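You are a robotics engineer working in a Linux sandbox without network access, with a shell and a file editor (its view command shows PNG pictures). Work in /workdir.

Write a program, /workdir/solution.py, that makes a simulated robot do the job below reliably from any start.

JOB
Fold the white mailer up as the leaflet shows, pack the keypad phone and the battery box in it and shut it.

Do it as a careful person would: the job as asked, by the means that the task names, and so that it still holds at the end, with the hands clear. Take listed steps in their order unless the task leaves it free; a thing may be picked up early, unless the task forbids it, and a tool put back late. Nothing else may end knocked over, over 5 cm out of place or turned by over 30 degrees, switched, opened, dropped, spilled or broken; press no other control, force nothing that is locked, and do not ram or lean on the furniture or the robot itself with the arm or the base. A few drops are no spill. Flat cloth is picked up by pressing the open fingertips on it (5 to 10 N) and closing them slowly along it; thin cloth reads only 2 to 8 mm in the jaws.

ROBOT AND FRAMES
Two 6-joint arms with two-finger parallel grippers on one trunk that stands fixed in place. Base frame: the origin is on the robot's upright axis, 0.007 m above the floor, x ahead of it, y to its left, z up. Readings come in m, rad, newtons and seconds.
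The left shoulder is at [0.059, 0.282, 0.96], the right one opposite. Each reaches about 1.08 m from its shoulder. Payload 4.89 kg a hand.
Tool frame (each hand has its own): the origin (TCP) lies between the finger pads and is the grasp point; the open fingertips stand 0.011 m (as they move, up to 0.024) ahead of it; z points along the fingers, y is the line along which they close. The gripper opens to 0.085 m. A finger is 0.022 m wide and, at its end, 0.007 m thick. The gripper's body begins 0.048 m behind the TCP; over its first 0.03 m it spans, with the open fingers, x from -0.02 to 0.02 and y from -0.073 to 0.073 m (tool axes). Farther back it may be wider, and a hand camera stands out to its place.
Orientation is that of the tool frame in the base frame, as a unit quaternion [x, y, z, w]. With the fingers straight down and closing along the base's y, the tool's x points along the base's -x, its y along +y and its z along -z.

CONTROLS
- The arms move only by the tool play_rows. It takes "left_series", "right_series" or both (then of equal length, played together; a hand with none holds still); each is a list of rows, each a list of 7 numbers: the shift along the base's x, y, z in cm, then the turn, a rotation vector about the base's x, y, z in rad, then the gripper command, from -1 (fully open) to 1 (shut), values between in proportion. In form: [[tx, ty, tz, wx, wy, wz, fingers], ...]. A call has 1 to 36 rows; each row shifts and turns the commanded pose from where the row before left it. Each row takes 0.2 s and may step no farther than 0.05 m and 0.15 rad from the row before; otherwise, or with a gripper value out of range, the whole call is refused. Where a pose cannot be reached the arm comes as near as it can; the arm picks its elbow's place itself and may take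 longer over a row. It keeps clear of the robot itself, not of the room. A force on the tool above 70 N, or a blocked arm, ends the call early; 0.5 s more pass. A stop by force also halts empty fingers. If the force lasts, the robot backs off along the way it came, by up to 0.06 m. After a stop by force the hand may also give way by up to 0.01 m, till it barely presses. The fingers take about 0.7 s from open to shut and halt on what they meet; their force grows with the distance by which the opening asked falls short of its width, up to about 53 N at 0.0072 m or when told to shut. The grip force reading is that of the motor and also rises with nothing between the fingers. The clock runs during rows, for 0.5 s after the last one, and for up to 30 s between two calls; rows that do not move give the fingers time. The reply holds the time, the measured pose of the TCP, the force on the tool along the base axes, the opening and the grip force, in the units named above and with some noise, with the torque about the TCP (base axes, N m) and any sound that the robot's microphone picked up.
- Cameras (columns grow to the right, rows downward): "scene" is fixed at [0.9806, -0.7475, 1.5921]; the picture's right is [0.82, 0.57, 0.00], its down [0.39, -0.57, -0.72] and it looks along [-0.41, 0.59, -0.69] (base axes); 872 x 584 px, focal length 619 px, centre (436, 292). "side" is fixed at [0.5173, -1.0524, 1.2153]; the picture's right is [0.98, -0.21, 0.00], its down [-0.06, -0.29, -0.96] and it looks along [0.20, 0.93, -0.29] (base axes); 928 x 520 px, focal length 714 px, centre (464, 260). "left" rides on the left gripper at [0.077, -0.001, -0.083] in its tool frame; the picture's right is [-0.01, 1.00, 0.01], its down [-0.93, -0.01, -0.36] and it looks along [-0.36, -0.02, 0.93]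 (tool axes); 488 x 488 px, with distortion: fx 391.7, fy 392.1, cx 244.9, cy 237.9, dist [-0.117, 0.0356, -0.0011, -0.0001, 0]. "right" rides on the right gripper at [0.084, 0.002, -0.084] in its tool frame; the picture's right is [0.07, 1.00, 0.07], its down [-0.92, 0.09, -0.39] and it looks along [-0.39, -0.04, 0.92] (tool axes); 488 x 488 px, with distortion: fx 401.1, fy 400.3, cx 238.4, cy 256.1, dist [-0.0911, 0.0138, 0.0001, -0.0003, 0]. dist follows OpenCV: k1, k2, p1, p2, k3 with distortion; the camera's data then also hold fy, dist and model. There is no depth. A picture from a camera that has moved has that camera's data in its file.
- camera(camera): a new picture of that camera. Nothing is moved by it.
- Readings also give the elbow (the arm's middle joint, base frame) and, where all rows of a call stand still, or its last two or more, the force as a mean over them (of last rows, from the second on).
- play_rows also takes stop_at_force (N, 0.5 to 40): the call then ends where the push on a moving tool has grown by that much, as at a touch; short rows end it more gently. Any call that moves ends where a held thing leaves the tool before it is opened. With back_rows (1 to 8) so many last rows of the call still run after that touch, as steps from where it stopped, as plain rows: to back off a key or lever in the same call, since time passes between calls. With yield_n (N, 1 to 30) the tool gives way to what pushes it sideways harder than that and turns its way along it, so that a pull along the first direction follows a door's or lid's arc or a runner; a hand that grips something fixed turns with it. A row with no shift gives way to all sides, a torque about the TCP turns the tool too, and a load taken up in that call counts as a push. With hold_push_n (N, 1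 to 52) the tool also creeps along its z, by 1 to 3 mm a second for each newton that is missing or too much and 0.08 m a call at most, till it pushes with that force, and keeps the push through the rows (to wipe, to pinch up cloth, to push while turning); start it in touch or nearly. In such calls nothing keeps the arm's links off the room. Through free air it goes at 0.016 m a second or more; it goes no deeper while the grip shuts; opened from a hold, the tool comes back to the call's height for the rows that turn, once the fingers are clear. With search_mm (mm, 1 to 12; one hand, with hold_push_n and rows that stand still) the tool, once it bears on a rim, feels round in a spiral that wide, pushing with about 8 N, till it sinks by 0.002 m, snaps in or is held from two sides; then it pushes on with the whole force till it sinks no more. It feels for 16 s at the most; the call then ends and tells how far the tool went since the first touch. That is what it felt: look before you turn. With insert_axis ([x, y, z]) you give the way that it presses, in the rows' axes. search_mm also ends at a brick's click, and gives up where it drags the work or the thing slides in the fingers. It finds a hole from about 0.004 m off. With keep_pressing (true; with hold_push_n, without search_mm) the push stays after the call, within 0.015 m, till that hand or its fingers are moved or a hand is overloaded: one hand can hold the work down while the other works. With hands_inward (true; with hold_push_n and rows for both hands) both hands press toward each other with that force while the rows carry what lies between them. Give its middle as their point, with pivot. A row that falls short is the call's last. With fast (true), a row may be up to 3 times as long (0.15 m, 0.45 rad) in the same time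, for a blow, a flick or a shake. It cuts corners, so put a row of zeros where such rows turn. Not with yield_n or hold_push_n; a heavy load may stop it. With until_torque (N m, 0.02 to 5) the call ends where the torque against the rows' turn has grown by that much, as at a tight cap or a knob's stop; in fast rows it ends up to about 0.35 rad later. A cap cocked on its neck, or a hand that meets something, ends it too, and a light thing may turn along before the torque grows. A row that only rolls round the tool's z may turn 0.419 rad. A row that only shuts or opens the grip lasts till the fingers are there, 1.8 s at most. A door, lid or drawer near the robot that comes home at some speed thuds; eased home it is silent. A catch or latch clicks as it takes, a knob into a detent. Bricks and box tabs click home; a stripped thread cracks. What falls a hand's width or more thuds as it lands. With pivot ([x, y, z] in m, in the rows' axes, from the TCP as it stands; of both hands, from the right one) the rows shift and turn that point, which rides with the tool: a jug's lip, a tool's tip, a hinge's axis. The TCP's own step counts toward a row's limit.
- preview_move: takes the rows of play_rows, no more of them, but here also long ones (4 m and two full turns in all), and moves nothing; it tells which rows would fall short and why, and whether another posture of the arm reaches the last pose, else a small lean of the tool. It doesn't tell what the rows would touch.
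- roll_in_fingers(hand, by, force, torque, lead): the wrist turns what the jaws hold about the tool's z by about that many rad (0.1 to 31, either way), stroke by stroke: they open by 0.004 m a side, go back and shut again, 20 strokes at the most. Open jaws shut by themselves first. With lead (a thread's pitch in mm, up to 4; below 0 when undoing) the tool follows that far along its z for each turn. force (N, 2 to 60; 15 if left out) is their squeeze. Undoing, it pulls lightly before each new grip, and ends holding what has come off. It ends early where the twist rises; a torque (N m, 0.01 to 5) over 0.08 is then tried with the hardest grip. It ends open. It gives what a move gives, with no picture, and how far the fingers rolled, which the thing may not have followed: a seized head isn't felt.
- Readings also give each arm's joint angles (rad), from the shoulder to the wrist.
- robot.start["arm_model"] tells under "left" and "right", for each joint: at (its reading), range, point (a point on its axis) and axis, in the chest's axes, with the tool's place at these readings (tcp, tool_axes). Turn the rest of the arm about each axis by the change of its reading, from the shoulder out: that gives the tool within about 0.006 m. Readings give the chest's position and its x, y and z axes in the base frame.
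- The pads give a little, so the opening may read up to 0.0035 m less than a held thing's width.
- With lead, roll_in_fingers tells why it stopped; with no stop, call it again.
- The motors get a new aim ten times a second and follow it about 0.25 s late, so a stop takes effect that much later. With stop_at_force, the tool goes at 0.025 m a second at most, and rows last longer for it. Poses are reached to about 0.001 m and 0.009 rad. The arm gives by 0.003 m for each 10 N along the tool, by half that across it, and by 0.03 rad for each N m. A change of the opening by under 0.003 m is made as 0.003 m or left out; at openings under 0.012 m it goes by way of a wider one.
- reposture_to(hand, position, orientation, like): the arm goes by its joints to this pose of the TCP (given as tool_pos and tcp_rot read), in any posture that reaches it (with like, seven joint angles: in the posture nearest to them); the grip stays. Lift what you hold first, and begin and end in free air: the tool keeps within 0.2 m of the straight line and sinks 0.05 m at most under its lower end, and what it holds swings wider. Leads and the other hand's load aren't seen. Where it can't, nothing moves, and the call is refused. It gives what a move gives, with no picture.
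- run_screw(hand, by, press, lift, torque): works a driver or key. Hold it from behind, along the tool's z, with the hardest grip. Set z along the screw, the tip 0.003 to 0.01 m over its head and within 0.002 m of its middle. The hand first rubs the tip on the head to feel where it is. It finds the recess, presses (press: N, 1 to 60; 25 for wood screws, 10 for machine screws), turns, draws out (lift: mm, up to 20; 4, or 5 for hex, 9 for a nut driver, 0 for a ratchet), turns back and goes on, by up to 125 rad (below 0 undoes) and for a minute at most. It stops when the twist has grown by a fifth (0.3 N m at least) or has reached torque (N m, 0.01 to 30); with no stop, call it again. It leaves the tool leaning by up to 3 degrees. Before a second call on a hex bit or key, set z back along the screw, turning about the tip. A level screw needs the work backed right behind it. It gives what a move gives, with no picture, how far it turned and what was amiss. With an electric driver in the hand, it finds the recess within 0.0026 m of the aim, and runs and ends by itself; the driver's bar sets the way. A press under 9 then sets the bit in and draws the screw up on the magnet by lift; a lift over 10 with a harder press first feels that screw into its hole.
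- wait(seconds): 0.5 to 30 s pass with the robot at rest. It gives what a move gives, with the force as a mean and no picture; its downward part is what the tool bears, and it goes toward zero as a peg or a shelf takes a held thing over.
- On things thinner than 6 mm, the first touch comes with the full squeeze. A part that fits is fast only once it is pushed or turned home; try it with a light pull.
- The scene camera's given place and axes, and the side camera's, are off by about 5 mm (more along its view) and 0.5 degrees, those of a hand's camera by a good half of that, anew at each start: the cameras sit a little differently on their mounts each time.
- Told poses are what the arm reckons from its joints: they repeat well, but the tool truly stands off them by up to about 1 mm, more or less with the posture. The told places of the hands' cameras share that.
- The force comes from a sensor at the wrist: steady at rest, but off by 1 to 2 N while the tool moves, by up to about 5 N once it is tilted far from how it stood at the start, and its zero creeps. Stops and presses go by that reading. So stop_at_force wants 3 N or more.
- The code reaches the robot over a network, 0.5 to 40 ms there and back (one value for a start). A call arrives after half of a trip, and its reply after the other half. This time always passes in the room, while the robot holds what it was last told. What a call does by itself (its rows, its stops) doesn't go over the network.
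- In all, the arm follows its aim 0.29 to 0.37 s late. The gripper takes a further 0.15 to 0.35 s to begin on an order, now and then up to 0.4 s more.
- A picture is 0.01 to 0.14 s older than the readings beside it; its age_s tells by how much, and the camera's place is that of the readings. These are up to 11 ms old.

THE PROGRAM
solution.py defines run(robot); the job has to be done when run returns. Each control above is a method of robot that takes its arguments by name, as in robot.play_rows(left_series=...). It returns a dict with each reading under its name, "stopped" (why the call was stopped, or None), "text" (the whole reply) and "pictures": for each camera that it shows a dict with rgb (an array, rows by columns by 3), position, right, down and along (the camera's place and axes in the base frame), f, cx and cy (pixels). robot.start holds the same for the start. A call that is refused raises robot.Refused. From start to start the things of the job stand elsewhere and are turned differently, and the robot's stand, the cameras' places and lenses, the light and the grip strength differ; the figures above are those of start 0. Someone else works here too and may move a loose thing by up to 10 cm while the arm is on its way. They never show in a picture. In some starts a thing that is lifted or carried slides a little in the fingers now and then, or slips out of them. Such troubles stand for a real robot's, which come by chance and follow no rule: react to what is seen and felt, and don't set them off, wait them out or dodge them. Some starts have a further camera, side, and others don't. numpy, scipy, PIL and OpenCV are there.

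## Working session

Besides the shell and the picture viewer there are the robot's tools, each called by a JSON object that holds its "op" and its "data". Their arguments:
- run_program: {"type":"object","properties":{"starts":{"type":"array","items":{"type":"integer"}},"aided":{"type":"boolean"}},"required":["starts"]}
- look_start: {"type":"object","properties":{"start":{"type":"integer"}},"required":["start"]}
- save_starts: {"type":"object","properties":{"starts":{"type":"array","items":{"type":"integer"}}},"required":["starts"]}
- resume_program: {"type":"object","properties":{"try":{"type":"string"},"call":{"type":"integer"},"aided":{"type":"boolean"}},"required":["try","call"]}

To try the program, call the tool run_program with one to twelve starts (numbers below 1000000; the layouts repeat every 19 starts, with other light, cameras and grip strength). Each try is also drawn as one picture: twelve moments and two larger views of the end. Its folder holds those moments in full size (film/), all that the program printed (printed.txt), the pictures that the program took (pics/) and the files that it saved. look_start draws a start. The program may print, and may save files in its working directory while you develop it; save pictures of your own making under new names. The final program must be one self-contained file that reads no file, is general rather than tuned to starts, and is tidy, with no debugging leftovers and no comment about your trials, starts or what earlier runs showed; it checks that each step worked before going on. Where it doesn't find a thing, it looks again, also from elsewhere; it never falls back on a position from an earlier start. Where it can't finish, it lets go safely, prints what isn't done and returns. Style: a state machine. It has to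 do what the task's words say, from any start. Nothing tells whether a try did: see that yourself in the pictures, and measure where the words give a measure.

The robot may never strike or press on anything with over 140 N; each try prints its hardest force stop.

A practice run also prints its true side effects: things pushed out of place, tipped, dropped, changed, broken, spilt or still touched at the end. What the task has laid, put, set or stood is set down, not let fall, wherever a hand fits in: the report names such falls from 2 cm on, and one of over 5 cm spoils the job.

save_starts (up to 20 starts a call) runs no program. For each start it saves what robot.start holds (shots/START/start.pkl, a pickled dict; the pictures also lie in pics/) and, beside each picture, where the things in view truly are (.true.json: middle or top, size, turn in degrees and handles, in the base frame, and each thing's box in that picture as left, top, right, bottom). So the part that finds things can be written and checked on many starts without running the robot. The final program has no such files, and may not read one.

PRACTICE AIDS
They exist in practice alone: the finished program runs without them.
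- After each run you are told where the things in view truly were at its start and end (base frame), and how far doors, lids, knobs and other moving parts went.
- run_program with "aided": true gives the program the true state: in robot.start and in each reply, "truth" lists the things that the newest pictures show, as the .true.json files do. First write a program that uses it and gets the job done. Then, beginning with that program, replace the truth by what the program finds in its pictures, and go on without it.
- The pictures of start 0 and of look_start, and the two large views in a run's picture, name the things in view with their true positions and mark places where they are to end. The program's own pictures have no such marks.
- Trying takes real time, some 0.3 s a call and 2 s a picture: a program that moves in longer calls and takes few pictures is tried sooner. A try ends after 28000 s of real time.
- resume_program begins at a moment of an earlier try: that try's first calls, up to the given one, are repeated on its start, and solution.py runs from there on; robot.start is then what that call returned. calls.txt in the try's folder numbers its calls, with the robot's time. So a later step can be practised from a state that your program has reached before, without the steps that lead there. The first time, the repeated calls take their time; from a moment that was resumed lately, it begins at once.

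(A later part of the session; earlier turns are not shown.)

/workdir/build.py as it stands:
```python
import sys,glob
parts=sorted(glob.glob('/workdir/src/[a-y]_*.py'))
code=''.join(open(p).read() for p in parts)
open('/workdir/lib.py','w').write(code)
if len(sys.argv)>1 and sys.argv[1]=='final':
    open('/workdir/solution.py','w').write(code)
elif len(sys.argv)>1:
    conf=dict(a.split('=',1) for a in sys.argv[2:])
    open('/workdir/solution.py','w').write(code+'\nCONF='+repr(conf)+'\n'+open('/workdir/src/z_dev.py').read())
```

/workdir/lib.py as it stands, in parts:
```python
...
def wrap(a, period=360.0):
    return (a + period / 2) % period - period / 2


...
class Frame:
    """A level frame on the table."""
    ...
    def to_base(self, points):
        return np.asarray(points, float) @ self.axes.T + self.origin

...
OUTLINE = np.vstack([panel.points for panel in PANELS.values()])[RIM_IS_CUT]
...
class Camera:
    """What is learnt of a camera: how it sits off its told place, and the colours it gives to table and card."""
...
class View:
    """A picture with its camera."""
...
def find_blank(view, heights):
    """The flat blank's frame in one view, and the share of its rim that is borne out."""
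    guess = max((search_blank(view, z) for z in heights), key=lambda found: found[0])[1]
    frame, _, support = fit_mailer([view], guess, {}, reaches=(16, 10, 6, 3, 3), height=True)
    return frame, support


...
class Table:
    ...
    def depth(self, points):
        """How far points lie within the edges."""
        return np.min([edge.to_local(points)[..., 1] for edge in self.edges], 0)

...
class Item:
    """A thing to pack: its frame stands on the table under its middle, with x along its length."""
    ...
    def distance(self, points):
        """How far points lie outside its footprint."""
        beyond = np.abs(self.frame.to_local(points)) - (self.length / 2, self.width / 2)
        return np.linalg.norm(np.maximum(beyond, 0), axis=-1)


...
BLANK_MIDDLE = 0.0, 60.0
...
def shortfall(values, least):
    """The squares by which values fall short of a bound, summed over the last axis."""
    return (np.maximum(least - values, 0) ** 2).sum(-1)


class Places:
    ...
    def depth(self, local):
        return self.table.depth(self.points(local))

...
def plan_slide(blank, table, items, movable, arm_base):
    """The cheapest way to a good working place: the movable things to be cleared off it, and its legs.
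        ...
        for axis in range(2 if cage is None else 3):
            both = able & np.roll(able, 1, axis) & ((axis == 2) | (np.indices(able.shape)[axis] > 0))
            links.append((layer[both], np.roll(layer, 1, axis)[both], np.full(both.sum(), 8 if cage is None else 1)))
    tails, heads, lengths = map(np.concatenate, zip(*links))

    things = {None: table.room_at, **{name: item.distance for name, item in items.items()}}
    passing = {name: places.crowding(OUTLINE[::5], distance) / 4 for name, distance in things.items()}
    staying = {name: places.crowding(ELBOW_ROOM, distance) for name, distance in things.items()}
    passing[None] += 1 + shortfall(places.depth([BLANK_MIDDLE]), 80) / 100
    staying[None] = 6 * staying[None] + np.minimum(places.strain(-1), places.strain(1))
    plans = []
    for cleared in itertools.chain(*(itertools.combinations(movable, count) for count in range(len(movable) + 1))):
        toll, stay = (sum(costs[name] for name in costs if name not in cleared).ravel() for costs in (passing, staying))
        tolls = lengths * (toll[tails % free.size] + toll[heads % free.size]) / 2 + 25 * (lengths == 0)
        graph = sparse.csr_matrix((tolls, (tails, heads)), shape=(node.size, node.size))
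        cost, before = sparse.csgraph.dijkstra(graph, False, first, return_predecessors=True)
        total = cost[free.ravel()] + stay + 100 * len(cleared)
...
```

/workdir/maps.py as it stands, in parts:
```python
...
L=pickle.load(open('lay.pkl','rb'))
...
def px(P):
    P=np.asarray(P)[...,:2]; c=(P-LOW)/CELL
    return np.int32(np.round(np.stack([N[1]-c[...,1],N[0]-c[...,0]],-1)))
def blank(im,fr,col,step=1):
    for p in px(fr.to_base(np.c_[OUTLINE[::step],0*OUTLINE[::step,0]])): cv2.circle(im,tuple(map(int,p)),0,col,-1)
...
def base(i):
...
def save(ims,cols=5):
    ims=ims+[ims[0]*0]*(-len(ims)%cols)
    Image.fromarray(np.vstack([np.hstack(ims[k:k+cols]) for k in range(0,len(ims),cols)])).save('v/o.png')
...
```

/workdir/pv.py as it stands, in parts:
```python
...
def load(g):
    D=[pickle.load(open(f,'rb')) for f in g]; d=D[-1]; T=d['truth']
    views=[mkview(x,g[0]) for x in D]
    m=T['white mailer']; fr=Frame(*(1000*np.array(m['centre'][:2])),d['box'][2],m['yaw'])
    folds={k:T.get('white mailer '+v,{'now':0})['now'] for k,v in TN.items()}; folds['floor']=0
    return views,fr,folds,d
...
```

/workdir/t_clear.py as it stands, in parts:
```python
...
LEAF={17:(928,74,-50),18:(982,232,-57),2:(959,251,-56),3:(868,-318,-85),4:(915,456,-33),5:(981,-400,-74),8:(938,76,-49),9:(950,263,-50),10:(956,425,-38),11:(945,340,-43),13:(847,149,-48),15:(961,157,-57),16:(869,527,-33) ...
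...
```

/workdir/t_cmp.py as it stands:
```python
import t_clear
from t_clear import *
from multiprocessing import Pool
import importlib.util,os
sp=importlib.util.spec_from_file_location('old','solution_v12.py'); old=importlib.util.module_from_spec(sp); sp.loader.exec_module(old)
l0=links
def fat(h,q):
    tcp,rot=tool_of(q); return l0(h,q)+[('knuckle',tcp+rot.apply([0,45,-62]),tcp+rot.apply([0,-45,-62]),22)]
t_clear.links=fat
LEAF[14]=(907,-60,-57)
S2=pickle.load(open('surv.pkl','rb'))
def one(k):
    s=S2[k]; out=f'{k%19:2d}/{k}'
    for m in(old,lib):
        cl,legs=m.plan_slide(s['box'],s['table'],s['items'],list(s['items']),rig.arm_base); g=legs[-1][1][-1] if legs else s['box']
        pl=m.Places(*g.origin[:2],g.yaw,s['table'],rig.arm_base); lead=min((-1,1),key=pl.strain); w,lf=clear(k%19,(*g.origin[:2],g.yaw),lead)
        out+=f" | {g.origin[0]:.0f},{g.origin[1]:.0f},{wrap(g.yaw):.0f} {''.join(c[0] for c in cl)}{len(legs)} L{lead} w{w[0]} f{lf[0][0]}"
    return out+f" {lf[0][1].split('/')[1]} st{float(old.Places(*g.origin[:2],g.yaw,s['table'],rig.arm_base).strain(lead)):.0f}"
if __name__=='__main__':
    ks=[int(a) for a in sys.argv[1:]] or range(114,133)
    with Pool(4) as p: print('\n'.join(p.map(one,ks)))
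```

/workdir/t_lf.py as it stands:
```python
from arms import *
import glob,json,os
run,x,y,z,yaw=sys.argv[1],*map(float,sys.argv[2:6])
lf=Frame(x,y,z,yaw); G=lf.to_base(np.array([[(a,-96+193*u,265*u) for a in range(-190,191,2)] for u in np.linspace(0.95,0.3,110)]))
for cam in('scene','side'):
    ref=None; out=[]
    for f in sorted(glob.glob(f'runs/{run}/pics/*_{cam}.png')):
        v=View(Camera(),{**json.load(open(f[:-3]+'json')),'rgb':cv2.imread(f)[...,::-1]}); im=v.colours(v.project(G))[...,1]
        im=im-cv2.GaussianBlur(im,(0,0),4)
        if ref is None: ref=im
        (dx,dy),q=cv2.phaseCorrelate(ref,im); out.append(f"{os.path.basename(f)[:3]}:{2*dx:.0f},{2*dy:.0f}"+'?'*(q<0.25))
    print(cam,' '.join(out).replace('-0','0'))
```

{"op": "run_program", "data": {"starts": [128,60,61,62,65,70,73,74], "aided": true}}

```text
start 128: the program ran to its end; ended at 825 s after 413 calls; force stops 0; side effects: none; picture: runs/083_start128/film.png
truly, at the start (base frame, m): white mailer middle [0.656, -0.272, 0.734], turned -19.0 degrees; keypad phone middle [0.483, -0.034, 0.74], turned -167.0 degrees; white mailer inside top [0.658, -0.268, 0.736], turned -19.0 degrees; battery box middle [0.866, -0.502, 0.742], turned -142.0 degrees; white mailer front wall middle [0.629, -0.351, 0.734], turned to 0.0 degrees (shut 90.0, open 0.0); white mailer left lid wing middle [0.612, -0.082, 0.734], turned to 0.0 degrees (shut 90.0, open 0.0); white mailer left front ear middle [0.522, -0.313, 0.734], turned to -0.0 degrees (shut 90.0, open 0.0); white mailer left back ear middle [0.575, -0.158, 0.734], turned to 0.0 degrees (shut 90.0, open 0.0); white mailer tuck flap middle [0.735, -0.041, 0.734], turned to -0.0 degrees (shut 90.0, open 0.0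); white mailer right front ear middle [0.737, -0.387, 0.734], turned to -0.0 degrees (shut 90.0, open 0.0); white mailer lid middle [0.71, -0.115, 0.734], turned to -0.0 degrees (shut 90.0, open 0.0); white mailer left outer wall middle [0.54, -0.232, 0.734], turned to -0.0 degrees (shut 90.0, open 0.0); white mailer left wall top middle [0.509, -0.222, 0.734], turned to 0.0 degrees (shut 90.0, open 0.0); white mailer left inner wall middle [0.478, -0.211, 0.734], turned to 0.0 degrees (shut 90.0, open 0.0); white mailer back wall middle [0.683, -0.193, 0.734], turned to -0.0 degrees (shut 90.0, open 0.0); white mailer right outer wall middle [0.773, -0.312, 0.734], turned to -0.0 degrees (shut 90.0, open 0.0)
truly, at the end (base frame, m): white mailer left wall top middle [0.562, 0.075, 0.793], turned to 93.5 degrees (shut 90.0, open 0.0); white mailer right wall top middle [0.521, -0.101, 0.793], turned to 89.6 degrees (shut 90.0, open 0.0); white mailer left outer wall middle [0.563, 0.078, 0.764], turned to 89.5 degrees (shut 90.0, open 0.0); white mailer left lid wing middle [0.561, 0.066, 0.77], turned to 92.9 degrees (shut 90.0, open 0.0); white mailer right outer wall middle [0.521, -0.104, 0.764], turned to 89.5 degrees (shut 90.0, open 0.0); white mailer right lid wing middle [0.525, -0.092, 0.77], turned to 93.9 degrees (shut 90.0, open 0.0); white mailer left inner wall middle [0.561, 0.071, 0.764], turned to 85.8 degrees (shut 90.0, open 0.0); white mailer right inner wall middle [0.522, -0.097, 0.764], turned to 89.7 degrees (shut 90.0, open 0.0); white mailer lid middle [0.542, -0.013, 0.791], turned to 91.5 degrees (shut 90.0, open 0.0); white mailer front wall middle [0.489, -0.001, 0.764], turned to 89.4 degrees (shut 90.0, open 0.0); white mailer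 tuck flap middle [0.492, -0.001, 0.763], turned to 88.1 degrees (shut 90.0, open 0.0); white mailer back wall middle [0.594, -0.025, 0.764], turned to 91.1 degrees (shut 90.0, open 0.0); light switch rocker middle [0.917, 0.27, 1.186], turned to 7.0 degrees (shut -7.0, open 7.0); door lever middle [0.753, 0.594, 1.014], turned to -0.0 degrees (shut 0.0, open 40.0)
truly, parts that move: white mailer front wall turns from 90 (shut) to 0 (open) degrees: 0 at the start, 0 to 144.7 on the way, 89.4 at the end; white mailer left lid wing turns from 90 (shut) to 0 (open) degrees: 0 at the start, 0 to 160.6 on the way, 92.9 at the end; white mailer left front ear turns from 90 (shut) to 0 (open) degrees: -0 at the start, -23.2 to 162.7 on the way, 89.5 at the end; white mailer left back ear turns from 90 (shut) to 0 (open) degrees: 0 at the start, -18 to 159.7 on the way, 89.5 at the end; white mailer tuck flap turns from 90 (shut) to 0 (open) degrees: -0 at the start, -0.4 to 124.2 on the way, 88.1 at the end; white mailer right front ear turns from 90 (shut) to 0 (open) degrees: -0 at the start, -23.2 to 160.3 on the way, 89.5 at the end; white mailer lid turns from 90 (shut) to 0 (open) degrees: -0 at the start, -43.8 to 91.5 on the way, 91.5 at the end; white mailer left outer wall turns from 90 (shut) to 0 (open) degrees: -0 at the start, -0.1 to 90.5 on the way, 89.5 at the end

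start 60: the program ran to its end; ended at 960 s after 486 calls; force stops 0; side effects: none; picture: runs/083_start60/film.png
truly, at the start (base frame, m): white mailer middle [0.553, -0.416, 0.745], turned 114.0 degrees; keypad phone middle [0.547, -0.746, 0.752], turned -49.0 degrees; white mailer inside top [0.55, -0.418, 0.747], turned 114.0 degrees; battery box middle [0.386, -0.04, 0.753], turned -178.0 degrees; white mailer right inner wall middle [0.478, -0.244, 0.745], turned to 0.0 degrees (shut 90.0, open 0.0); white mailer right front ear middle [0.583, -0.279, 0.745], turned to -0.0 degrees (shut 90.0, open 0.0); white mailer right wall top middle [0.491, -0.273, 0.745], turned to 0.0 degrees (shut 90.0, open 0.0); white mailer left lid wing middle [0.443, -0.577, 0.745], turned to 0.0 degrees (shut 90.0, open 0.0); white mailer right outer wall middle [0.504, -0.303, 0.745], turned to -0.0 degrees (shut 90.0, open 0.0); light switch rocker middle [0.945, -0.063, 1.196], turned to 7.0 degrees (shut -7.0, open 7.0); white mailer tuck flap middle [0.33, -0.514, 0.745], turned to -0.0 degrees (shut 90.0, open 0.0); case lid middle [0.522, -1.007, 0.762], turned -83.0 degrees; white mailer left back ear middle [0.523, -0.553, 0.745], turned to 0.0 degrees (shut 90.0, open 0.0); white mailer lid middle [0.402, -0.482, 0.745], turned to -0.0 degrees (shut 90.0, open 0.0)
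truly, at the end (base frame, m): white mailer right wall top middle [0.555, -0.144, 0.804], turned to 93.3 degrees (shut 90.0, open 0.0); white mailer left wall top middle [0.484, 0.022, 0.804], turned to 91.9 degrees (shut 90.0, open 0.0); white mailer right outer wall middle [0.556, -0.147, 0.775], turned to 89.5 degrees (shut 90.0, open 0.0); white mailer left outer wall middle [0.483, 0.025, 0.775], turned to 89.5 degrees (shut 90.0, open 0.0); white mailer right lid wing middle [0.552, -0.135, 0.78], turned to 93.4 degrees (shut 90.0, open 0.0); white mailer left lid wing middle [0.489, 0.013, 0.78], turned to 94.3 degrees (shut 90.0, open 0.0); white mailer right inner wall middle [0.553, -0.141, 0.775], turned to 86.0 degrees (shut 90.0, open 0.0); white mailer left inner wall middle [0.486, 0.018, 0.775], turned to 87.4 degrees (shut 90.0, open 0.0); white mailer lid middle [0.52, -0.061, 0.802], turned to 91.4 degrees (shut 90.0, open 0.0); white mailer front wall middle [0.47, -0.083, 0.774], turned to 89.3 degrees (shut 90.0, open 0.0); white mailer tuck flap middle [0.472, -0.081, 0.773], turned to 88.2 degrees (shut 90.0, open 0.0); white mailer back wall middle [0.569, -0.041, 0.775], turned to 91.1 degrees (shut 90.0, open 0.0); leaflet middle [0.86, -0.317, 0.876], turned -83.0 degrees
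truly, parts that move: white mailer right inner wall turns from 90 (shut) to 0 (open) degrees: 0 at the start, 0 to 107.7 on the way, 86 at the end; white mailer right front ear turns from 90 (shut) to 0 (open) degrees: -0 at the start, -23.4 to 162.3 on the way, 89.5 at the end; white mailer right wall top turns from 90 (shut) to 0 (open) degrees: 0 at the start, 0 to 98.1 on the way, 93.3 at the end; white mailer left lid wing turns from 90 (shut) to 0 (open) degrees: 0 at the start, 0 to 163.1 on the way, 94.3 at the end; white mailer right outer wall turns from 90 (shut) to 0 (open) degrees: -0 at the start, -0.1 to 90.5 on the way, 89.5 at the end; light switch rocker turns from -7 (shut) to 7 (open) degrees: 7 at the start, 7 to 7 on the way, 7 at the end; white mailer tuck flap turns from 90 (shut) to 0 (open) degrees: -0 at the start, -0.7 to 123 on the way, 88.2 at the end; white mailer left back ear turns from 90 (shut) to 0 (open) degrees: 0 at the start, -14.4 to 159.9 on the way, 89.5 at the end

start 61: the program ran to its end; ended at 745 s after 384 calls; force stops 0; side effects: none; picture: runs/083_start61/film.png
truly, at the start (base frame, m): white mailer middle [0.637, 0.159, 0.737], turned -18.0 degrees; keypad phone middle [0.981, 0.038, 0.744], turned -55.0 degrees; white mailer inside top [0.639, 0.163, 0.739], turned -18.0 degrees; battery box middle [0.431, 0.506, 0.744], turned 133.0 degrees; white mailer left lid wing middle [0.589, 0.348, 0.737], turned to 0.0 degrees (shut 90.0, open 0.0); white mailer tuck flap middle [0.712, 0.391, 0.737], turned to -0.0 degrees (shut 90.0, open 0.0); white mailer lid middle [0.688, 0.317, 0.737], turned to -0.0 degrees (shut 90.0, open 0.0); white mailer left back ear middle [0.554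, 0.272, 0.737], turned to 0.0 degrees (shut 90.0, open 0.0); white mailer front wall middle [0.612, 0.08, 0.737], turned to 0.0 degrees (shut 90.0, open 0.0); light switch rocker middle [0.703, 0.748, 1.188], turned to 7.0 degrees (shut -7.0, open 7.0); white mailer back wall middle [0.663, 0.239, 0.737], turned to -0.0 degrees (shut 90.0, open 0.0); white mailer left front ear middle [0.504, 0.115, 0.737], turned to -0.0 degrees (shut 90.0, open 0.0); white mailer right front ear middle [0.721, 0.046, 0.737], turned to -0.0 degrees (shut 90.0, open 0.0); white mailer right lid wing middle [0.787, 0.285, 0.737], turned to 0.0 degrees (shut 90.0, open 0.0); leaflet middle [0.915, 0.456, 0.868], turned -33.0 degrees; white mailer left outer wall middle [0.52, 0.196, 0.737], turned to -0.0 degrees (shut 90.0, open 0.0)
truly, at the end (base frame, m): white mailer right wall top middle [0.598, 0.074, 0.796], turned to 89.1 degrees (shut 90.0, open 0.0); white mailer left wall top middle [0.633, 0.251, 0.796], turned to 92.7 degrees (shut 90.0, open 0.0); white mailer right outer wall middle [0.597, 0.071, 0.767], turned to 89.5 degrees (shut 90.0, open 0.0); white mailer left outer wall middle [0.633, 0.254, 0.767], turned to 89.5 degrees (shut 90.0, open 0.0); white mailer right lid wing middle [0.601, 0.083, 0.772], turned to 94.3 degrees (shut 90.0, open 0.0); white mailer left lid wing middle [0.632, 0.241, 0.772], turned to 94.2 degrees (shut 90.0, open 0.0); white mailer right inner wall middle [0.598, 0.078, 0.767], turned to 90.2 degrees (shut 90.0, open 0.0); white mailer left inner wall middle [0.632, 0.247, 0.767], turned to 86.6 degrees (shut 90.0, open 0.0); white mailer lid middle [0.616, 0.162, 0.794], turned to 91.4 degrees (shut 90.0, open 0.0); white mailer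 front wall middle [0.562, 0.173, 0.766], turned to 89.3 degrees (shut 90.0, open 0.0); white mailer tuck flap middle [0.565, 0.172, 0.765], turned to 88.1 degrees (shut 90.0, open 0.0); white mailer back wall middle [0.668, 0.152, 0.767], turned to 91.1 degrees (shut 90.0, open 0.0); leaflet middle [0.915, 0.456, 0.868], turned -33.0 degrees; light switch rocker middle [0.703, 0.748, 1.188], turned to 7.0 degrees (shut -7.0, open 7.0)
truly, parts that move: white mailer left lid wing turns from 90 (shut) to 0 (open) degrees: 0 at the start, 0 to 162.9 on the way, 94.2 at the end; white mailer tuck flap turns from 90 (shut) to 0 (open) degrees: -0 at the start, -0.6 to 121.3 on the way, 88.1 at the end; white mailer lid turns from 90 (shut) to 0 (open) degrees: -0 at the start, -44 to 91.4 on the way, 91.4 at the end; white mailer left back ear turns from 90 (shut) to 0 (open) degrees: 0 at the start, -18.6 to 160.5 on the way, 89.5 at the end; white mailer front wall turns from 90 (shut) to 0 (open) degrees: 0 at the start, 0 to 144.4 on the way, 89.3 at the end; light switch rocker turns from -7 (shut) to 7 (open) degrees: 7 at the start, 7 to 7 on the way, 7 at the end; white mailer back wall turns from 90 (shut) to 0 (open) degrees: -0 at the start, -0 to 144.5 on the way, 91.1 at the end; white mailer left front ear turns from 90 (shut) to 0 (open) degrees: -0 at the start, -22.2 to 159.6 on the way, 89.5 at the end

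start 62: the program ran to its end; ended at 941 s after 470 calls; force stops 0; side effects: none; picture: runs/083_start62/film.png
truly, at the start (base frame, m): white mailer middle [0.593, -0.541, 0.732], turned 132.0 degrees; keypad phone middle [0.706, -0.107, 0.739], turned 97.0 degrees; white mailer inside top [0.59, -0.544, 0.733], turned 132.0 degrees; battery box middle [0.815, -0.754, 0.74], turned 47.0 degrees; white mailer right lid wing middle [0.401, -0.576, 0.732], turned to 0.0 degrees (shut 90.0, open 0.0); white mailer right back ear middle [0.456, -0.512, 0.732], turned to 0.0 degrees (shut 90.0, open 0.0); white mailer lid middle [0.471, -0.652, 0.732], turned to -0.0 degrees (shut 90.0, open 0.0); white mailer right outer wall middle [0.51, -0.45, 0.732], turned to -0.0 degrees (shut 90.0, open 0.0); white mailer back wall middle [0.531, -0.597, 0.732], turned to -0.0 degrees (shut 90.0, open 0.0); white mailer right wall top middle [0.488, -0.426, 0.732], turned to 0.0 degrees (shut 90.0, open 0.0); white mailer right inner wall middle [0.466, -0.402, 0.732], turned to 0.0 degrees (shut 90.0, open 0.0); white mailer tuck flap middle [0.413, -0.705, 0.732], turned to -0.0 degrees (shut 90.0, open 0.0); white mailer right front ear middle [0.577, -0.402, 0.732], turned to -0.0 degrees (shut 90.0, open 0.0); white mailer left lid wing middle [0.54, -0.729, 0.732], turned to 0.0 degrees (shut 90.0, open 0.0); white mailer left back ear middle [0.609, -0.68, 0.732], turned to 0.0 degrees (shut 90.0, open 0.0); white mailer front wall middle [0.654, -0.485, 0.732], turned to 0.0 degrees (shut 90.0, open 0.0)
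truly, at the end (base frame, m): white mailer left wall top middle [0.579, -0.081, 0.791], turned to 88.2 degrees (shut 90.0, open 0.0); white mailer right wall top middle [0.615, -0.258, 0.791], turned to 93.1 degrees (shut 90.0, open 0.0); white mailer left outer wall middle [0.578, -0.078, 0.762], turned to 89.5 degrees (shut 90.0, open 0.0); white mailer right outer wall middle [0.616, -0.261, 0.762], turned to 89.5 degrees (shut 90.0, open 0.0); white mailer left lid wing middle [0.582, -0.09, 0.767], turned to 93.9 degrees (shut 90.0, open 0.0); white mailer right lid wing middle [0.614, -0.248, 0.767], turned to 93.3 degrees (shut 90.0, open 0.0); white mailer left inner wall middle [0.58, -0.085, 0.762], turned to 91.1 degrees (shut 90.0, open 0.0); white mailer right inner wall middle [0.614, -0.254, 0.762], turned to 86.2 degrees (shut 90.0, open 0.0); white mailer lid middle [0.598, -0.169, 0.789], turned to 91.4 degrees (shut 90.0, open 0.0); white mailer front wall middle [0.544, -0.18, 0.761], turned to 89.3 degrees (shut 90.0, open 0.0); white mailer tuck flap middle [0.547, -0.18, 0.76], turned to 88.1 degrees (shut 90.0, open 0.0); white mailer back wall middle [0.649, -0.159, 0.762], turned to 91.1 degrees (shut 90.0, open 0.0); leaflet middle [0.981, -0.4, 0.863], turned -74.0 degrees
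truly, parts that move: white mailer right lid wing turns from 90 (shut) to 0 (open) degrees: 0 at the start, 0 to 161.3 on the way, 93.3 at the end; white mailer right back ear turns from 90 (shut) to 0 (open) degrees: 0 at the start, -16 to 158.9 on the way, 89.5 at the end; white mailer lid turns from 90 (shut) to 0 (open) degrees: -0 at the start, -43.7 to 91.5 on the way, 91.4 at the end; white mailer right outer wall turns from 90 (shut) to 0 (open) degrees: -0 at the start, -0.1 to 90.5 on the way, 89.5 at the end; white mailer back wall turns from 90 (shut) to 0 (open) degrees: -0 at the start, -0 to 143.5 on the way, 91.1 at the end; white mailer right wall top turns from 90 (shut) to 0 (open) degrees: 0 at the start, 0 to 99.2 on the way, 93.1 at the end; white mailer right inner wall turns from 90 (shut) to 0 (open) degrees: 0 at the start, 0 to 109.5 on the way, 86.2 at the end; white mailer tuck flap turns from 90 (shut) to 0 (open) degrees: -0 at the start, -0.6 to 121.4 on the way, 88.1 at the end

start 65: the program ran to its end; ended at 840 s after 428 calls; force stops 0; side effects: none; picture: runs/083_start65/film.png
truly, at the start (base frame, m): white mailer middle [0.725, -0.241, 0.745], turned 65.0 degrees; keypad phone middle [0.555, 0.069, 0.752], turned -75.0 degrees; white mailer inside top [0.721, -0.239, 0.747], turned 65.0 degrees; battery box middle [0.935, -0.427, 0.753], turned 74.0 degrees; white mailer left inner wall middle [0.645, -0.412, 0.745], turned to 0.0 degrees (shut 90.0, open 0.0); white mailer left wall top middle [0.659, -0.383, 0.745], turned to -0.0 degrees (shut 90.0, open 0.0); white mailer left back ear middle [0.602, -0.31, 0.745], turned to 0.0 degrees (shut 90.0, open 0.0); white mailer right lid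 wing middle [0.618, -0.077, 0.745], turned to 0.0 degrees (shut 90.0, open 0.0); white mailer left outer wall middle [0.673, -0.353, 0.745], turned to -0.0 degrees (shut 90.0, open 0.0); white mailer left lid wing middle [0.531, -0.265, 0.745], turned to 0.0 degrees (shut 90.0, open 0.0); white mailer right back ear middle [0.698, -0.103, 0.745], turned to 0.0 degrees (shut 90.0, open 0.0); white mailer left front ear middle [0.751, -0.379, 0.745], turned to -0.0 degrees (shut 90.0, open 0.0); leaflet middle [0.938, 0.076, 0.876], turned -49.0 degrees; white mailer right inner wall middle [0.804, -0.071, 0.745], turned to 0.0 degrees (shut 90.0, open 0.0); white mailer right wall top middle [0.79, -0.1, 0.745], turned to 0.0 degrees (shut 90.0, open 0.0); white mailer tuck flap middle [0.504, -0.138, 0.745], turned to -0.0 degrees (shut 90.0, open 0.0)
truly, at the end (base frame, m): white mailer middle [0.567, -0.02, 0.745], turned -101.0 degrees; white mailer right wall top middle [0.549, -0.109, 0.804], turned to 92.8 degrees (shut 90.0, open 0.0); white mailer left wall top middle [0.584, 0.068, 0.804], turned to 92.8 degrees (shut 90.0, open 0.0); white mailer right outer wall middle [0.549, -0.112, 0.775], turned to 89.5 degrees (shut 90.0, open 0.0); white mailer right lid wing middle [0.552, -0.1, 0.78], turned to 93.0 degrees (shut 90.0, open 0.0); white mailer left outer wall middle [0.585, 0.071, 0.775], turned to 89.5 degrees (shut 90.0, open 0.0); white mailer left lid wing middle [0.583, 0.058, 0.78], turned to 93.8 degrees (shut 90.0, open 0.0); white mailer right inner wall middle [0.55, -0.105, 0.775], turned to 86.5 degrees (shut 90.0, open 0.0); white mailer left inner wall middle [0.583, 0.064, 0.775], turned to 86.5 degrees (shut 90.0, open 0.0);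 white mailer lid middle [0.567, -0.021, 0.802], turned to 91.5 degrees (shut 90.0, open 0.0); white mailer front wall middle [0.513, -0.01, 0.775], turned to 89.3 degrees (shut 90.0, open 0.0); white mailer tuck flap middle [0.516, -0.011, 0.774], turned to 88.1 degrees (shut 90.0, open 0.0); white mailer back wall middle [0.619, -0.031, 0.775], turned to 91.0 degrees (shut 90.0, open 0.0); light switch rocker middle [0.917, 0.347, 1.197], turned to 7.0 degrees (shut -7.0, open 7.0); leaflet middle [0.938, 0.076, 0.876], turned -49.0 degrees
truly, parts that move: white mailer left inner wall turns from 90 (shut) to 0 (open) degrees: 0 at the start, 0 to 106.7 on the way, 86.5 at the end; white mailer left wall top turns from 90 (shut) to 0 (open) degrees: -0 at the start, -0 to 98.2 on the way, 92.8 at the end; white mailer left back ear turns from 90 (shut) to 0 (open) degrees: 0 at the start, -17.1 to 159.8 on the way, 89.5 at the end; white mailer right lid wing turns from 90 (shut) to 0 (open) degrees: 0 at the start, 0 to 161.3 on the way, 93 at the end; white mailer left outer wall turns from 90 (shut) to 0 (open) degrees: -0 at the start, -0.1 to 90.5 on the way, 89.5 at the end; white mailer left lid wing turns from 90 (shut) to 0 (open) degrees: 0 at the start, 0 to 162.6 on the way, 93.8 at the end; white mailer right back ear turns from 90 (shut) to 0 (open) degrees: 0 at the start, -17.1 to 160.6 on the way, 89.5 at the end; white mailer left front ear turns from 90 (shut) to 0 (open) degrees: -0 at the start, -23 to 160.4 on the way, 89.5 at the end

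start 70: the program ran to its end; ended at 755 s after 374 calls; force stops 0; side effects: none; picture: runs/083_start70/film.png
truly, at the start (base frame, m): white mailer middle [0.578, -0.27, 0.749], turned -53.0 degrees; keypad phone middle [0.429, 0.064, 0.755], turned -90.0 degrees; white mailer inside top [0.581, -0.268, 0.751], turned -53.0 degrees; battery box middle [0.905, -0.33, 0.757], turned 69.0 degrees; white mailer right front ear middle [0.582, -0.41, 0.749], turned to -0.0 degrees (shut 90.0, open 0.0); white mailer front wall middle [0.512, -0.321, 0.749], turned to -0.0 degrees (shut 90.0, open 0.0); white mailer right outer wall middle [0.653, -0.368, 0.749], turned to -0.0 degrees (shut 90.0, open 0.0); white mailer right wall top middle [0.673, -0.394, 0.749], turned to 0.0 degrees (shut 90.0, open 0.0); white mailer right inner wall middle [0.692, -0.42, 0.749], turned to 0.0 degrees (shut 90.0, open 0.0); white mailer left lid wing middle [0.647, -0.087, 0.749], turned to 0.0 degrees (shut 90.0, open 0.0); white mailer left front ear middle [0.444, -0.23, 0.749], turned to -0.0 degrees (shut 90.0, open 0.0); white mailer left back ear middle [0.574, -0.13, 0.749], turned to 0.0 degrees (shut 90.0, open 0.0); leaflet middle [0.847, 0.149, 0.88], turned -48.0 degrees; white mailer left inner wall middle [0.464, -0.121, 0.749], turned to 0.0 degrees (shut 90.0, open 0.0); white mailer left wall top middle [0.483, -0.147, 0.749], turned to 0.0 degrees (shut 90.0, open 0.0); white mailer right back ear middle [0.712, -0.311, 0.749], turned to 0.0 degrees (shut 90.0, open 0.0)
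truly, at the end (base frame, m): white mailer right wall top middle [0.649, -0.262, 0.808], turned to 90.0 degrees (shut 90.0, open 0.0); white mailer left wall top middle [0.605, -0.087, 0.808], turned to 90.9 degrees (shut 90.0, open 0.0); white mailer right outer wall middle [0.649, -0.265, 0.779], turned to 89.5 degrees (shut 90.0, open 0.0); white mailer left outer wall middle [0.604, -0.083, 0.779], turned to 89.5 degrees (shut 90.0, open 0.0); white mailer right lid wing middle [0.647, -0.252, 0.784], turned to 93.0 degrees (shut 90.0, open 0.0); white mailer left lid wing middle [0.608, -0.096, 0.784], turned to 94.0 degrees (shut 90.0, open 0.0); white mailer right inner wall middle [0.648, -0.258, 0.779], turned to 89.3 degrees (shut 90.0, open 0.0); white mailer left inner wall middle [0.606, -0.09, 0.779], turned to 88.4 degrees (shut 90.0, open 0.0); white mailer lid middle [0.627, -0.174, 0.806], turned to 91.5 degrees (shut 90.0, open 0.0); white mailer front wall middle [0.574, -0.187, 0.779], turned to 89.3 degrees (shut 90.0, open 0.0); white mailer tuck flap middle [0.577, -0.186, 0.778], turned to 88.1 degrees (shut 90.0, open 0.0); white mailer back wall middle [0.679, -0.161, 0.779], turned to 91.0 degrees (shut 90.0, open 0.0); leaflet middle [0.847, 0.149, 0.88], turned -48.0 degrees
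truly, parts that move: white mailer right front ear turns from 90 (shut) to 0 (open) degrees: -0 at the start, -19.5 to 160.8 on the way, 89.5 at the end; white mailer front wall turns from 90 (shut) to 0 (open) degrees: -0 at the start, -0 to 143.4 on the way, 89.3 at the end; white mailer right outer wall turns from 90 (shut) to 0 (open) degrees: -0 at the start, -0 to 90.5 on the way, 89.5 at the end; white mailer right wall top turns from 90 (shut) to 0 (open) degrees: 0 at the start, 0 to 91.2 on the way, 90 at the end; white mailer right inner wall turns from 90 (shut) to 0 (open) degrees: 0 at the start, 0 to 116.9 on the way, 89.3 at the end; white mailer left lid wing turns from 90 (shut) to 0 (open) degrees: 0 at the start, 0 to 162.4 on the way, 94 at the end; white mailer left front ear turns from 90 (shut) to 0 (open) degrees: -0 at the start, -19.5 to 160.1 on the way, 89.5 at the end; white mailer left back ear turns from 90 (shut) to 0 (open) degrees: 0 at the start, -18.3 to 161.5 on the way, 90.8 at the end

start 73: the program ran to its end; ended at 818 s after 399 calls; force stops 0; side effects: none; picture: runs/083_start73/film.png
truly, at the start (base frame, m): white mailer middle [0.648, 0.277, 0.751], turned -80.0 degrees; keypad phone middle [0.948, 0.108, 0.758], turned -10.0 degrees; white mailer inside top [0.651, 0.278, 0.753], turned -80.0 degrees; battery box middle [0.376, 0.281, 0.759], turned 179.0 degrees; white mailer left front ear middle [0.546, 0.374, 0.751], turned to -0.0 degrees (shut 90.0, open 0.0); white mailer left inner wall middle [0.614, 0.463, 0.751], turned to 0.0 degrees (shut 90.0, open 0.0); white mailer left wall top middle [0.619, 0.431, 0.751], turned to 0.0 degrees (shut 90.0, open 0.0); white mailer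 left outer wall middle [0.625, 0.398, 0.751], turned to -0.0 degrees (shut 90.0, open 0.0); white mailer front wall middle [0.566, 0.262, 0.751], turned to 0.0 degrees (shut 90.0, open 0.0); white mailer left back ear middle [0.708, 0.404, 0.751], turned to 0.0 degrees (shut 90.0, open 0.0); white mailer right front ear middle [0.587, 0.151, 0.751], turned to -0.0 degrees (shut 90.0, open 0.0); white mailer back wall middle [0.73, 0.293, 0.751], turned to -0.0 degrees (shut 90.0, open 0.0); white mailer left lid wing middle [0.792, 0.409, 0.751], turned to 0.0 degrees (shut 90.0, open 0.0); white mailer right outer wall middle [0.67, 0.156, 0.751], turned to -0.0 degrees (shut 90.0, open 0.0)
truly, at the end (base frame, m): white mailer left wall top middle [0.652, 0.287, 0.81], turned to 93.2 degrees (shut 90.0, open 0.0); white mailer right wall top middle [0.61, 0.112, 0.81], turned to 90.0 degrees (shut 90.0, open 0.0); white mailer left outer wall middle [0.653, 0.29, 0.781], turned to 89.5 degrees (shut 90.0, open 0.0); white mailer right outer wall middle [0.61, 0.108, 0.781], turned to 89.5 degrees (shut 90.0, open 0.0); white mailer left lid wing middle [0.651, 0.277, 0.787], turned to 94.5 degrees (shut 90.0, open 0.0); white mailer right lid wing middle [0.614, 0.121, 0.787], turned to 93.0 degrees (shut 90.0, open 0.0); white mailer left inner wall middle [0.651, 0.284, 0.781], turned to 86.1 degrees (shut 90.0, open 0.0); white mailer right inner wall middle [0.611, 0.115, 0.781], turned to 89.3 degrees (shut 90.0, open 0.0); white mailer lid middle [0.632, 0.199, 0.808], turned to 91.4 degrees (shut 90.0, open 0.0); leaflet middle [0.869, 0.528, 0.883], turned -33.0 degrees; white mailer front wall middle [0.578, 0.212, 0.781], turned to 89.3 degrees (shut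 90.0, open 0.0); white mailer tuck flap middle [0.581, 0.211, 0.78], turned to 88.1 degrees (shut 90.0, open 0.0); white mailer back wall middle [0.683, 0.187, 0.781], turned to 91.1 degrees (shut 90.0, open 0.0); light switch rocker middle [0.725, 0.786, 1.203], turned to 7.0 degrees (shut -7.0, open 7.0)
truly, parts that move: white mailer left front ear turns from 90 (shut) to 0 (open) degrees: -0 at the start, -24.7 to 160.5 on the way, 89.5 at the end; white mailer left inner wall turns from 90 (shut) to 0 (open) degrees: 0 at the start, 0 to 107.6 on the way, 86.1 at the end; white mailer left wall top turns from 90 (shut) to 0 (open) degrees: 0 at the start, 0 to 99.1 on the way, 93.2 at the end; white mailer left outer wall turns from 90 (shut) to 0 (open) degrees: -0 at the start, -0.1 to 90.5 on the way, 89.5 at the end; white mailer front wall turns from 90 (shut) to 0 (open) degrees: 0 at the start, 0 to 145.3 on the way, 89.3 at the end; white mailer left back ear turns from 90 (shut) to 0 (open) degrees: 0 at the start, -19 to 160.2 on the way, 89.5 at the end; white mailer right front ear turns from 90 (shut) to 0 (open) degrees: -0 at the start, -24.7 to 162.2 on the way, 89.5 at the end; white mailer back wall turns from 90 (shut) to 0 (open) degrees: -0 at the start, -0 to 144.7 on the way, 91.1 at the end

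start 74: the program ran to its end; ended at 870 s after 449 calls; force stops 0; side effects: none; picture: runs/083_start74/film.png
truly, at the start (base frame, m): white mailer middle [0.739, -0.286, 0.746], turned 96.0 degrees; keypad phone middle [0.468, 0.098, 0.752], turned -28.0 degrees; white mailer inside top [0.735, -0.286, 0.747], turned 96.0 degrees; battery box middle [0.852, -0.528, 0.753], turned -44.0 degrees; white mailer left lid wing middle [0.585, -0.406, 0.746], turned to 0.0 degrees (shut 90.0, open 0.0); white mailer left back ear middle [0.669, -0.407, 0.746], turned to 0.0 degrees (shut 90.0, open 0.0); white mailer left inner wall middle [0.759, -0.473, 0.746], turned to 0.0 degrees (shut 90.0, open 0.0); white mailer right inner wall middle [0.72, -0.098, 0.746], turned to 0.0 degrees (shut 90.0, open 0.0); white mailer left wall top middle [0.755, -0.441, 0.746], turned to 0.0 degrees (shut 90.0, open 0.0); white mailer left outer wall middle [0.752, -0.408, 0.746], turned to -0.0 degrees (shut 90.0, open 0.0); white mailer right back ear middle [0.646, -0.181, 0.746], turned to 0.0 degrees (shut 90.0, open 0.0); white mailer right lid wing middle [0.564, -0.2, 0.746], turned to 0.0 degrees (shut 90.0, open 0.0); white mailer lid middle [0.575, -0.303, 0.746], turned to -0.0 degrees (shut 90.0, open 0.0); white mailer right wall top middle [0.723, -0.131, 0.746], turned to 0.0 degrees (shut 90.0, open 0.0); white mailer tuck flap middle [0.497, -0.311, 0.746], turned to -0.0 degrees (shut 90.0, open 0.0); white mailer back wall middle [0.656, -0.294, 0.746], turned to -0.0 degrees (shut 90.0, open 0.0)
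truly, at the end (base frame, m): white mailer right wall top middle [0.637, -0.258, 0.805], turned to 90.7 degrees (shut 90.0, open 0.0); white mailer left wall top middle [0.597, -0.082, 0.805], turned to 90.5 degrees (shut 90.0, open 0.0); white mailer right outer wall middle [0.638, -0.261, 0.775], turned to 89.5 degrees (shut 90.0, open 0.0); white mailer left outer wall middle [0.596, -0.078, 0.775], turned to 89.5 degrees (shut 90.0, open 0.0); white mailer left lid wing middle [0.6, -0.091, 0.781], turned to 93.2 degrees (shut 90.0, open 0.0); white mailer right lid wing middle [0.636, -0.248, 0.781], turned to 94.5 degrees (shut 90.0, open 0.0); white mailer right inner wall middle [0.637, -0.254, 0.776], turned to 88.6 degrees (shut 90.0, open 0.0); white mailer left inner wall middle [0.598, -0.085, 0.776], turned to 88.8 degrees (shut 90.0, open 0.0); white mailer lid middle [0.618, -0.17, 0.802], turned to 91.5 degrees (shut 90.0, open 0.0); white mailer front wall middle [0.564, -0.182, 0.775], turned to 89.4 degrees (shut 90.0, open 0.0); white mailer tuck flap middle [0.567, -0.181, 0.774], turned to 88.1 degrees (shut 90.0, open 0.0); white mailer back wall middle [0.669, -0.158, 0.775], turned to 91.1 degrees (shut 90.0, open 0.0); leaflet middle [0.928, 0.074, 0.877], turned -50.0 degrees
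truly, parts that move: white mailer left lid wing turns from 90 (shut) to 0 (open) degrees: 0 at the start, 0 to 161.1 on the way, 93.2 at the end; white mailer left back ear turns from 90 (shut) to 0 (open) degrees: 0 at the start, -17.6 to 158 on the way, 89.5 at the end; white mailer left inner wall turns from 90 (shut) to 0 (open) degrees: 0 at the start, 0 to 109.1 on the way, 88.8 at the end; white mailer right inner wall turns from 90 (shut) to 0 (open) degrees: 0 at the start, 0 to 118.2 on the way, 88.6 at the end; white mailer left wall top turns from 90 (shut) to 0 (open) degrees: 0 at the start, 0 to 98.2 on the way, 90.5 at the end; white mailer left outer wall turns from 90 (shut) to 0 (open) degrees: -0 at the start, -0.1 to 90.5 on the way, 89.5 at the end; white mailer right back ear turns from 90 (shut) to 0 (open) degrees: 0 at the start, -17.6 to 159.1 on the way, 89.5 at the end; white mailer right lid wing turns from 90 (shut) to 0 (open) degrees: 0 at the start, 0 to 163.4 on the way, 94.5 at the end
```

```bash
cd /workdir; for d in runs/083_*; do echo "$d: $(grep -h 'LEAF' $d/log.txt | tr '\n' ' ') minnear $(grep -o 'near-\?[0-9]*' $d/log.txt | sed 's/near//' | sort -n | head -2 | tr '\n' ' ') minsup $(grep -o 'sup [0-9.]*' $d/log.txt | sort | head -1) | $(grep -v '^#\|^>\|^==\|^  items\|^begin\|^real' $d/log.txt | cut -c1-90 | tr '\n' ';')"; done; grep -h "near[0-9]\b\|near[12][0-9]\b\|near-" runs/083_*/log.txt | cut -c1-150 | head; python3 t_lf.py 081_start117 860 -317 745 -83 | head -1
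```

```text
runs/083_start128:  minnear  minsup sup 0.95 | The mailer is folded, packed and shut.;
runs/083_start60: > LEAF(860,-317 -83) 103  minnear 49 74  minsup sup 0.90 | pack: the phone has been moved;The mailer is folded, packed and shut.;
runs/083_start61: > LEAF(915,456 -33) 3  minnear 49 69  minsup sup 0.85 | The mailer is folded, packed and shut.;
runs/083_start62: > LEAF(981,-400 -74) 22  minnear 71 87  minsup sup 0.91 | The mailer is folded, packed and shut.;
runs/083_start65: > LEAF(938,76 -49) 3  minnear 19 68  minsup sup 0.94 | The mailer is folded, packed and shut.;
runs/083_start70: > LEAF(847,149 -48) 3  minnear 82  minsup sup 0.92 | The mailer is folded, packed and shut.;
runs/083_start73: > LEAF(869,528 -33) 52  minnear 42 62  minsup sup 0.88 | pack: the phone has been moved;The mailer is folded, packed and shut.;
runs/083_start74: > LEAF(928,74 -50) 3  minnear 93 102  minsup sup 0.90 | pack: the phone has been moved;pack: a hand did not get through: stopped in row 8 (left hand): the held thing left the to;The mailer is folded, packed and shut.;
#164 t356 fold_ears L(-159,78,13) e(-1,0,0) F(0,0,3) rF(-1,-2,32) near19
scene 000:0,0 001:0,0 012:0,0 091:0,0 107:0,0 112:0,0 126:9,-6 131:9,-6 142:9,-6 158:9,-6 180:9,-6 185:9,-6 200:9,-6 215:9,-6 225:9,-6 244:9,-6 264:9,-6 284:9,-6 316:9,-6 348:9,-6 377:9,-6 388:9,-6 437:9,-6 449:9,-6 463:9,-6 477:9,-6 493:9,-6 515:9,-6 523:9,-6
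```

```bash
cd /workdir; cat > t_117.py <<'EOF'
from t_cmp import *
import maps
s=S2[117]; z=s['box'].origin[2]
def at(n):
    V=[View(Camera(),{**json.load(open(f[:-3]+'json')),'rgb':cv2.imread(f)[...,::-1]}) for k in range(n-2,n+1) for f in glob.glob(f'runs/081_start117/pics/{k}_*.png')]
    return max((find_blank(v,[z]) for v in V),key=lambda f:f[1])[0]
a,b=at(112),at(126); print(a.origin,a.yaw,b.origin,b.yaw)
maps.L[3].update(table=s['table'],box=a,items=s['items']); im,_=maps.base(3); maps.blank(im,b,(255,0,0))
lf=Frame(860,-317,z,-83); cv2.polylines(im,[maps.px(lf.to_base([(-210,-96,0),(210,-96,0),(210,97,0),(-210,97,0)]))],True,(0,255,255))
p=[cv2.resize(cv2.imread(f'runs/081_start117/pics/{n}_scene.png')[...,::-1],(418,280)) for n in(112,126)]
maps.save([np.hstack([im,*p])],1)
for k in sorted(S2):
    s=S2[k]; i=k%19
    if len(s['items'])<2: continue
    cl,legs=plan_slide(s['box'],s['table'],s['items'],list(s['items']),rig.arm_base)
    if i==3: LEAF[3]=(860,-317,-83)
    lf=Frame(*LEAF[i][:2],0,LEAF[i][2]); it=Item(lf,420,193)
    d=min([it.distance(f.to_base(np.c_[OUTLINE,0*OUTLINE[:,0]])).min() for _,l in legs for f in l[1:]] or [99])
    print(f'{i}:{d:.0f}',end=' ')
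EOF
python3 t_117.py
```

```text
[ 484.5 -152.6  746.4] 180.95508937297745 [ 480.4 -136.4  746.8] 291.1755315990951
5:16 6:28 7:20 8:16 9:16 10:72 11:17 12:20 13:17 14:0 15:18 16:15 17:16 18:23 0:43 1:19 2:25 3:15 4:27 5:19 6:28 7:20 8:10 9:26 10:72 11:17 12:22 13:20 14:0 15:19 16:17 17:15 18:14 0:40 1:21 2:27 
```

View /workdir/v/o.png

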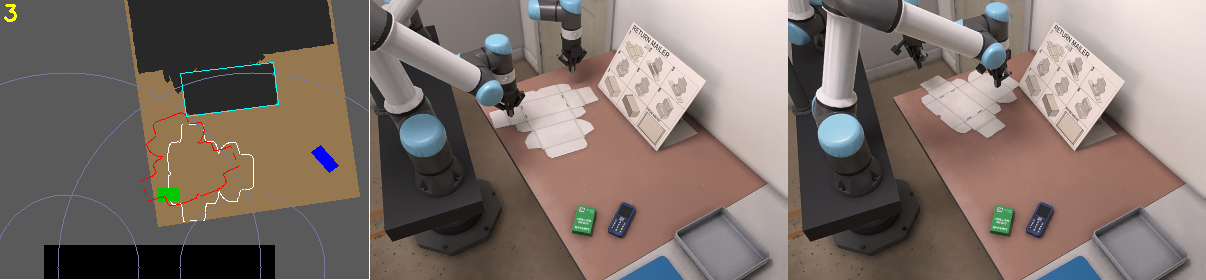

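```bash
cd /workdir && cp lib.py lib_v13.py && cat > /tmp/e.py <<'EOF'
import sys; sys.path.insert(0,'/workdir'); from ed import *
sub('e','''    passing[None] += 1 + shortfall(places.depth([BLANK_MIDDLE]), 80) / 100''','''    passing[None] = 1 + 4 * passing[None] + shortfall(places.depth([BLANK_MIDDLE]), 80) / 100''')
EOF
python3 /tmp/e.py && python3 build.py && cat > t_117b.py <<'EOF'
from t_cmp import *
import lib_v13
LEAF[3]=(860,-317,-83)
def show(m,i,box,s,items):
    cl,legs=m.plan_slide(box,s['table'],items,list(items),rig.arm_base); it=Item(Frame(*LEAF[i][:2],0,LEAF[i][2]),420,193)
    fs=[f for _,l in legs for f in l[1:]]; g=fs[-1]
    d=min(it.distance(f.to_base(np.c_[OUTLINE,0*OUTLINE[:,0]])).min() for f in fs); mid=min(s['table'].depth(f.to_base((*BLANK_MIDDLE,0))) for f in fs)
    return f"gap{d:.0f} mid{mid:.0f} {''.join(c[0] for c in cl)} {''.join(('d' if c is None else 'c')+str(len(l)) for c,l in legs)} {g.origin[0]:.0f},{g.origin[1]:.0f},{wrap(g.yaw):.0f}"
s=S2[117]
for dx,dy in((0,0),(-4,3),(5,-6)): print('117 replan',' | '.join(show(m,3,Frame(484.5+dx,-152.6+dy,745,181),s,{}) for m in(old,lib_v13,lib)))
for k in range(114,133):
    s=S2[k]; a,b=(show(m,k%19,s['box'],s,s['items']) for m in(lib_v13,lib))
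    if a!=b: print(k%19,a,'|',b)
EOF
python3 t_117b.py
```

```text
117 replan gap6 mid99  c22d4 504,-73,-66 | gap6 mid99  c22d4 504,-73,-66 | gap6 mid99  c22d4 504,-73,-66
117 replan gap11 mid78  c22d7 540,-50,-66 | gap15 mid214  c25c7 480,-410,-66 | gap15 mid214  c25c7 480,-410,-66
117 replan gap13 mid85  c24d5 510,-59,-66 | gap13 mid85  c24d5 510,-59,-66 | gap13 mid85  c24d5 510,-59,-66
3 gap15 mid83 b c26c24d5 512,-56,-66 | gap15 mid83 b c26c23d6 512,-56,-66
18 gap14 mid188  c26 619,113,-98 | gap19 mid188  c13c6 619,73,-98
```

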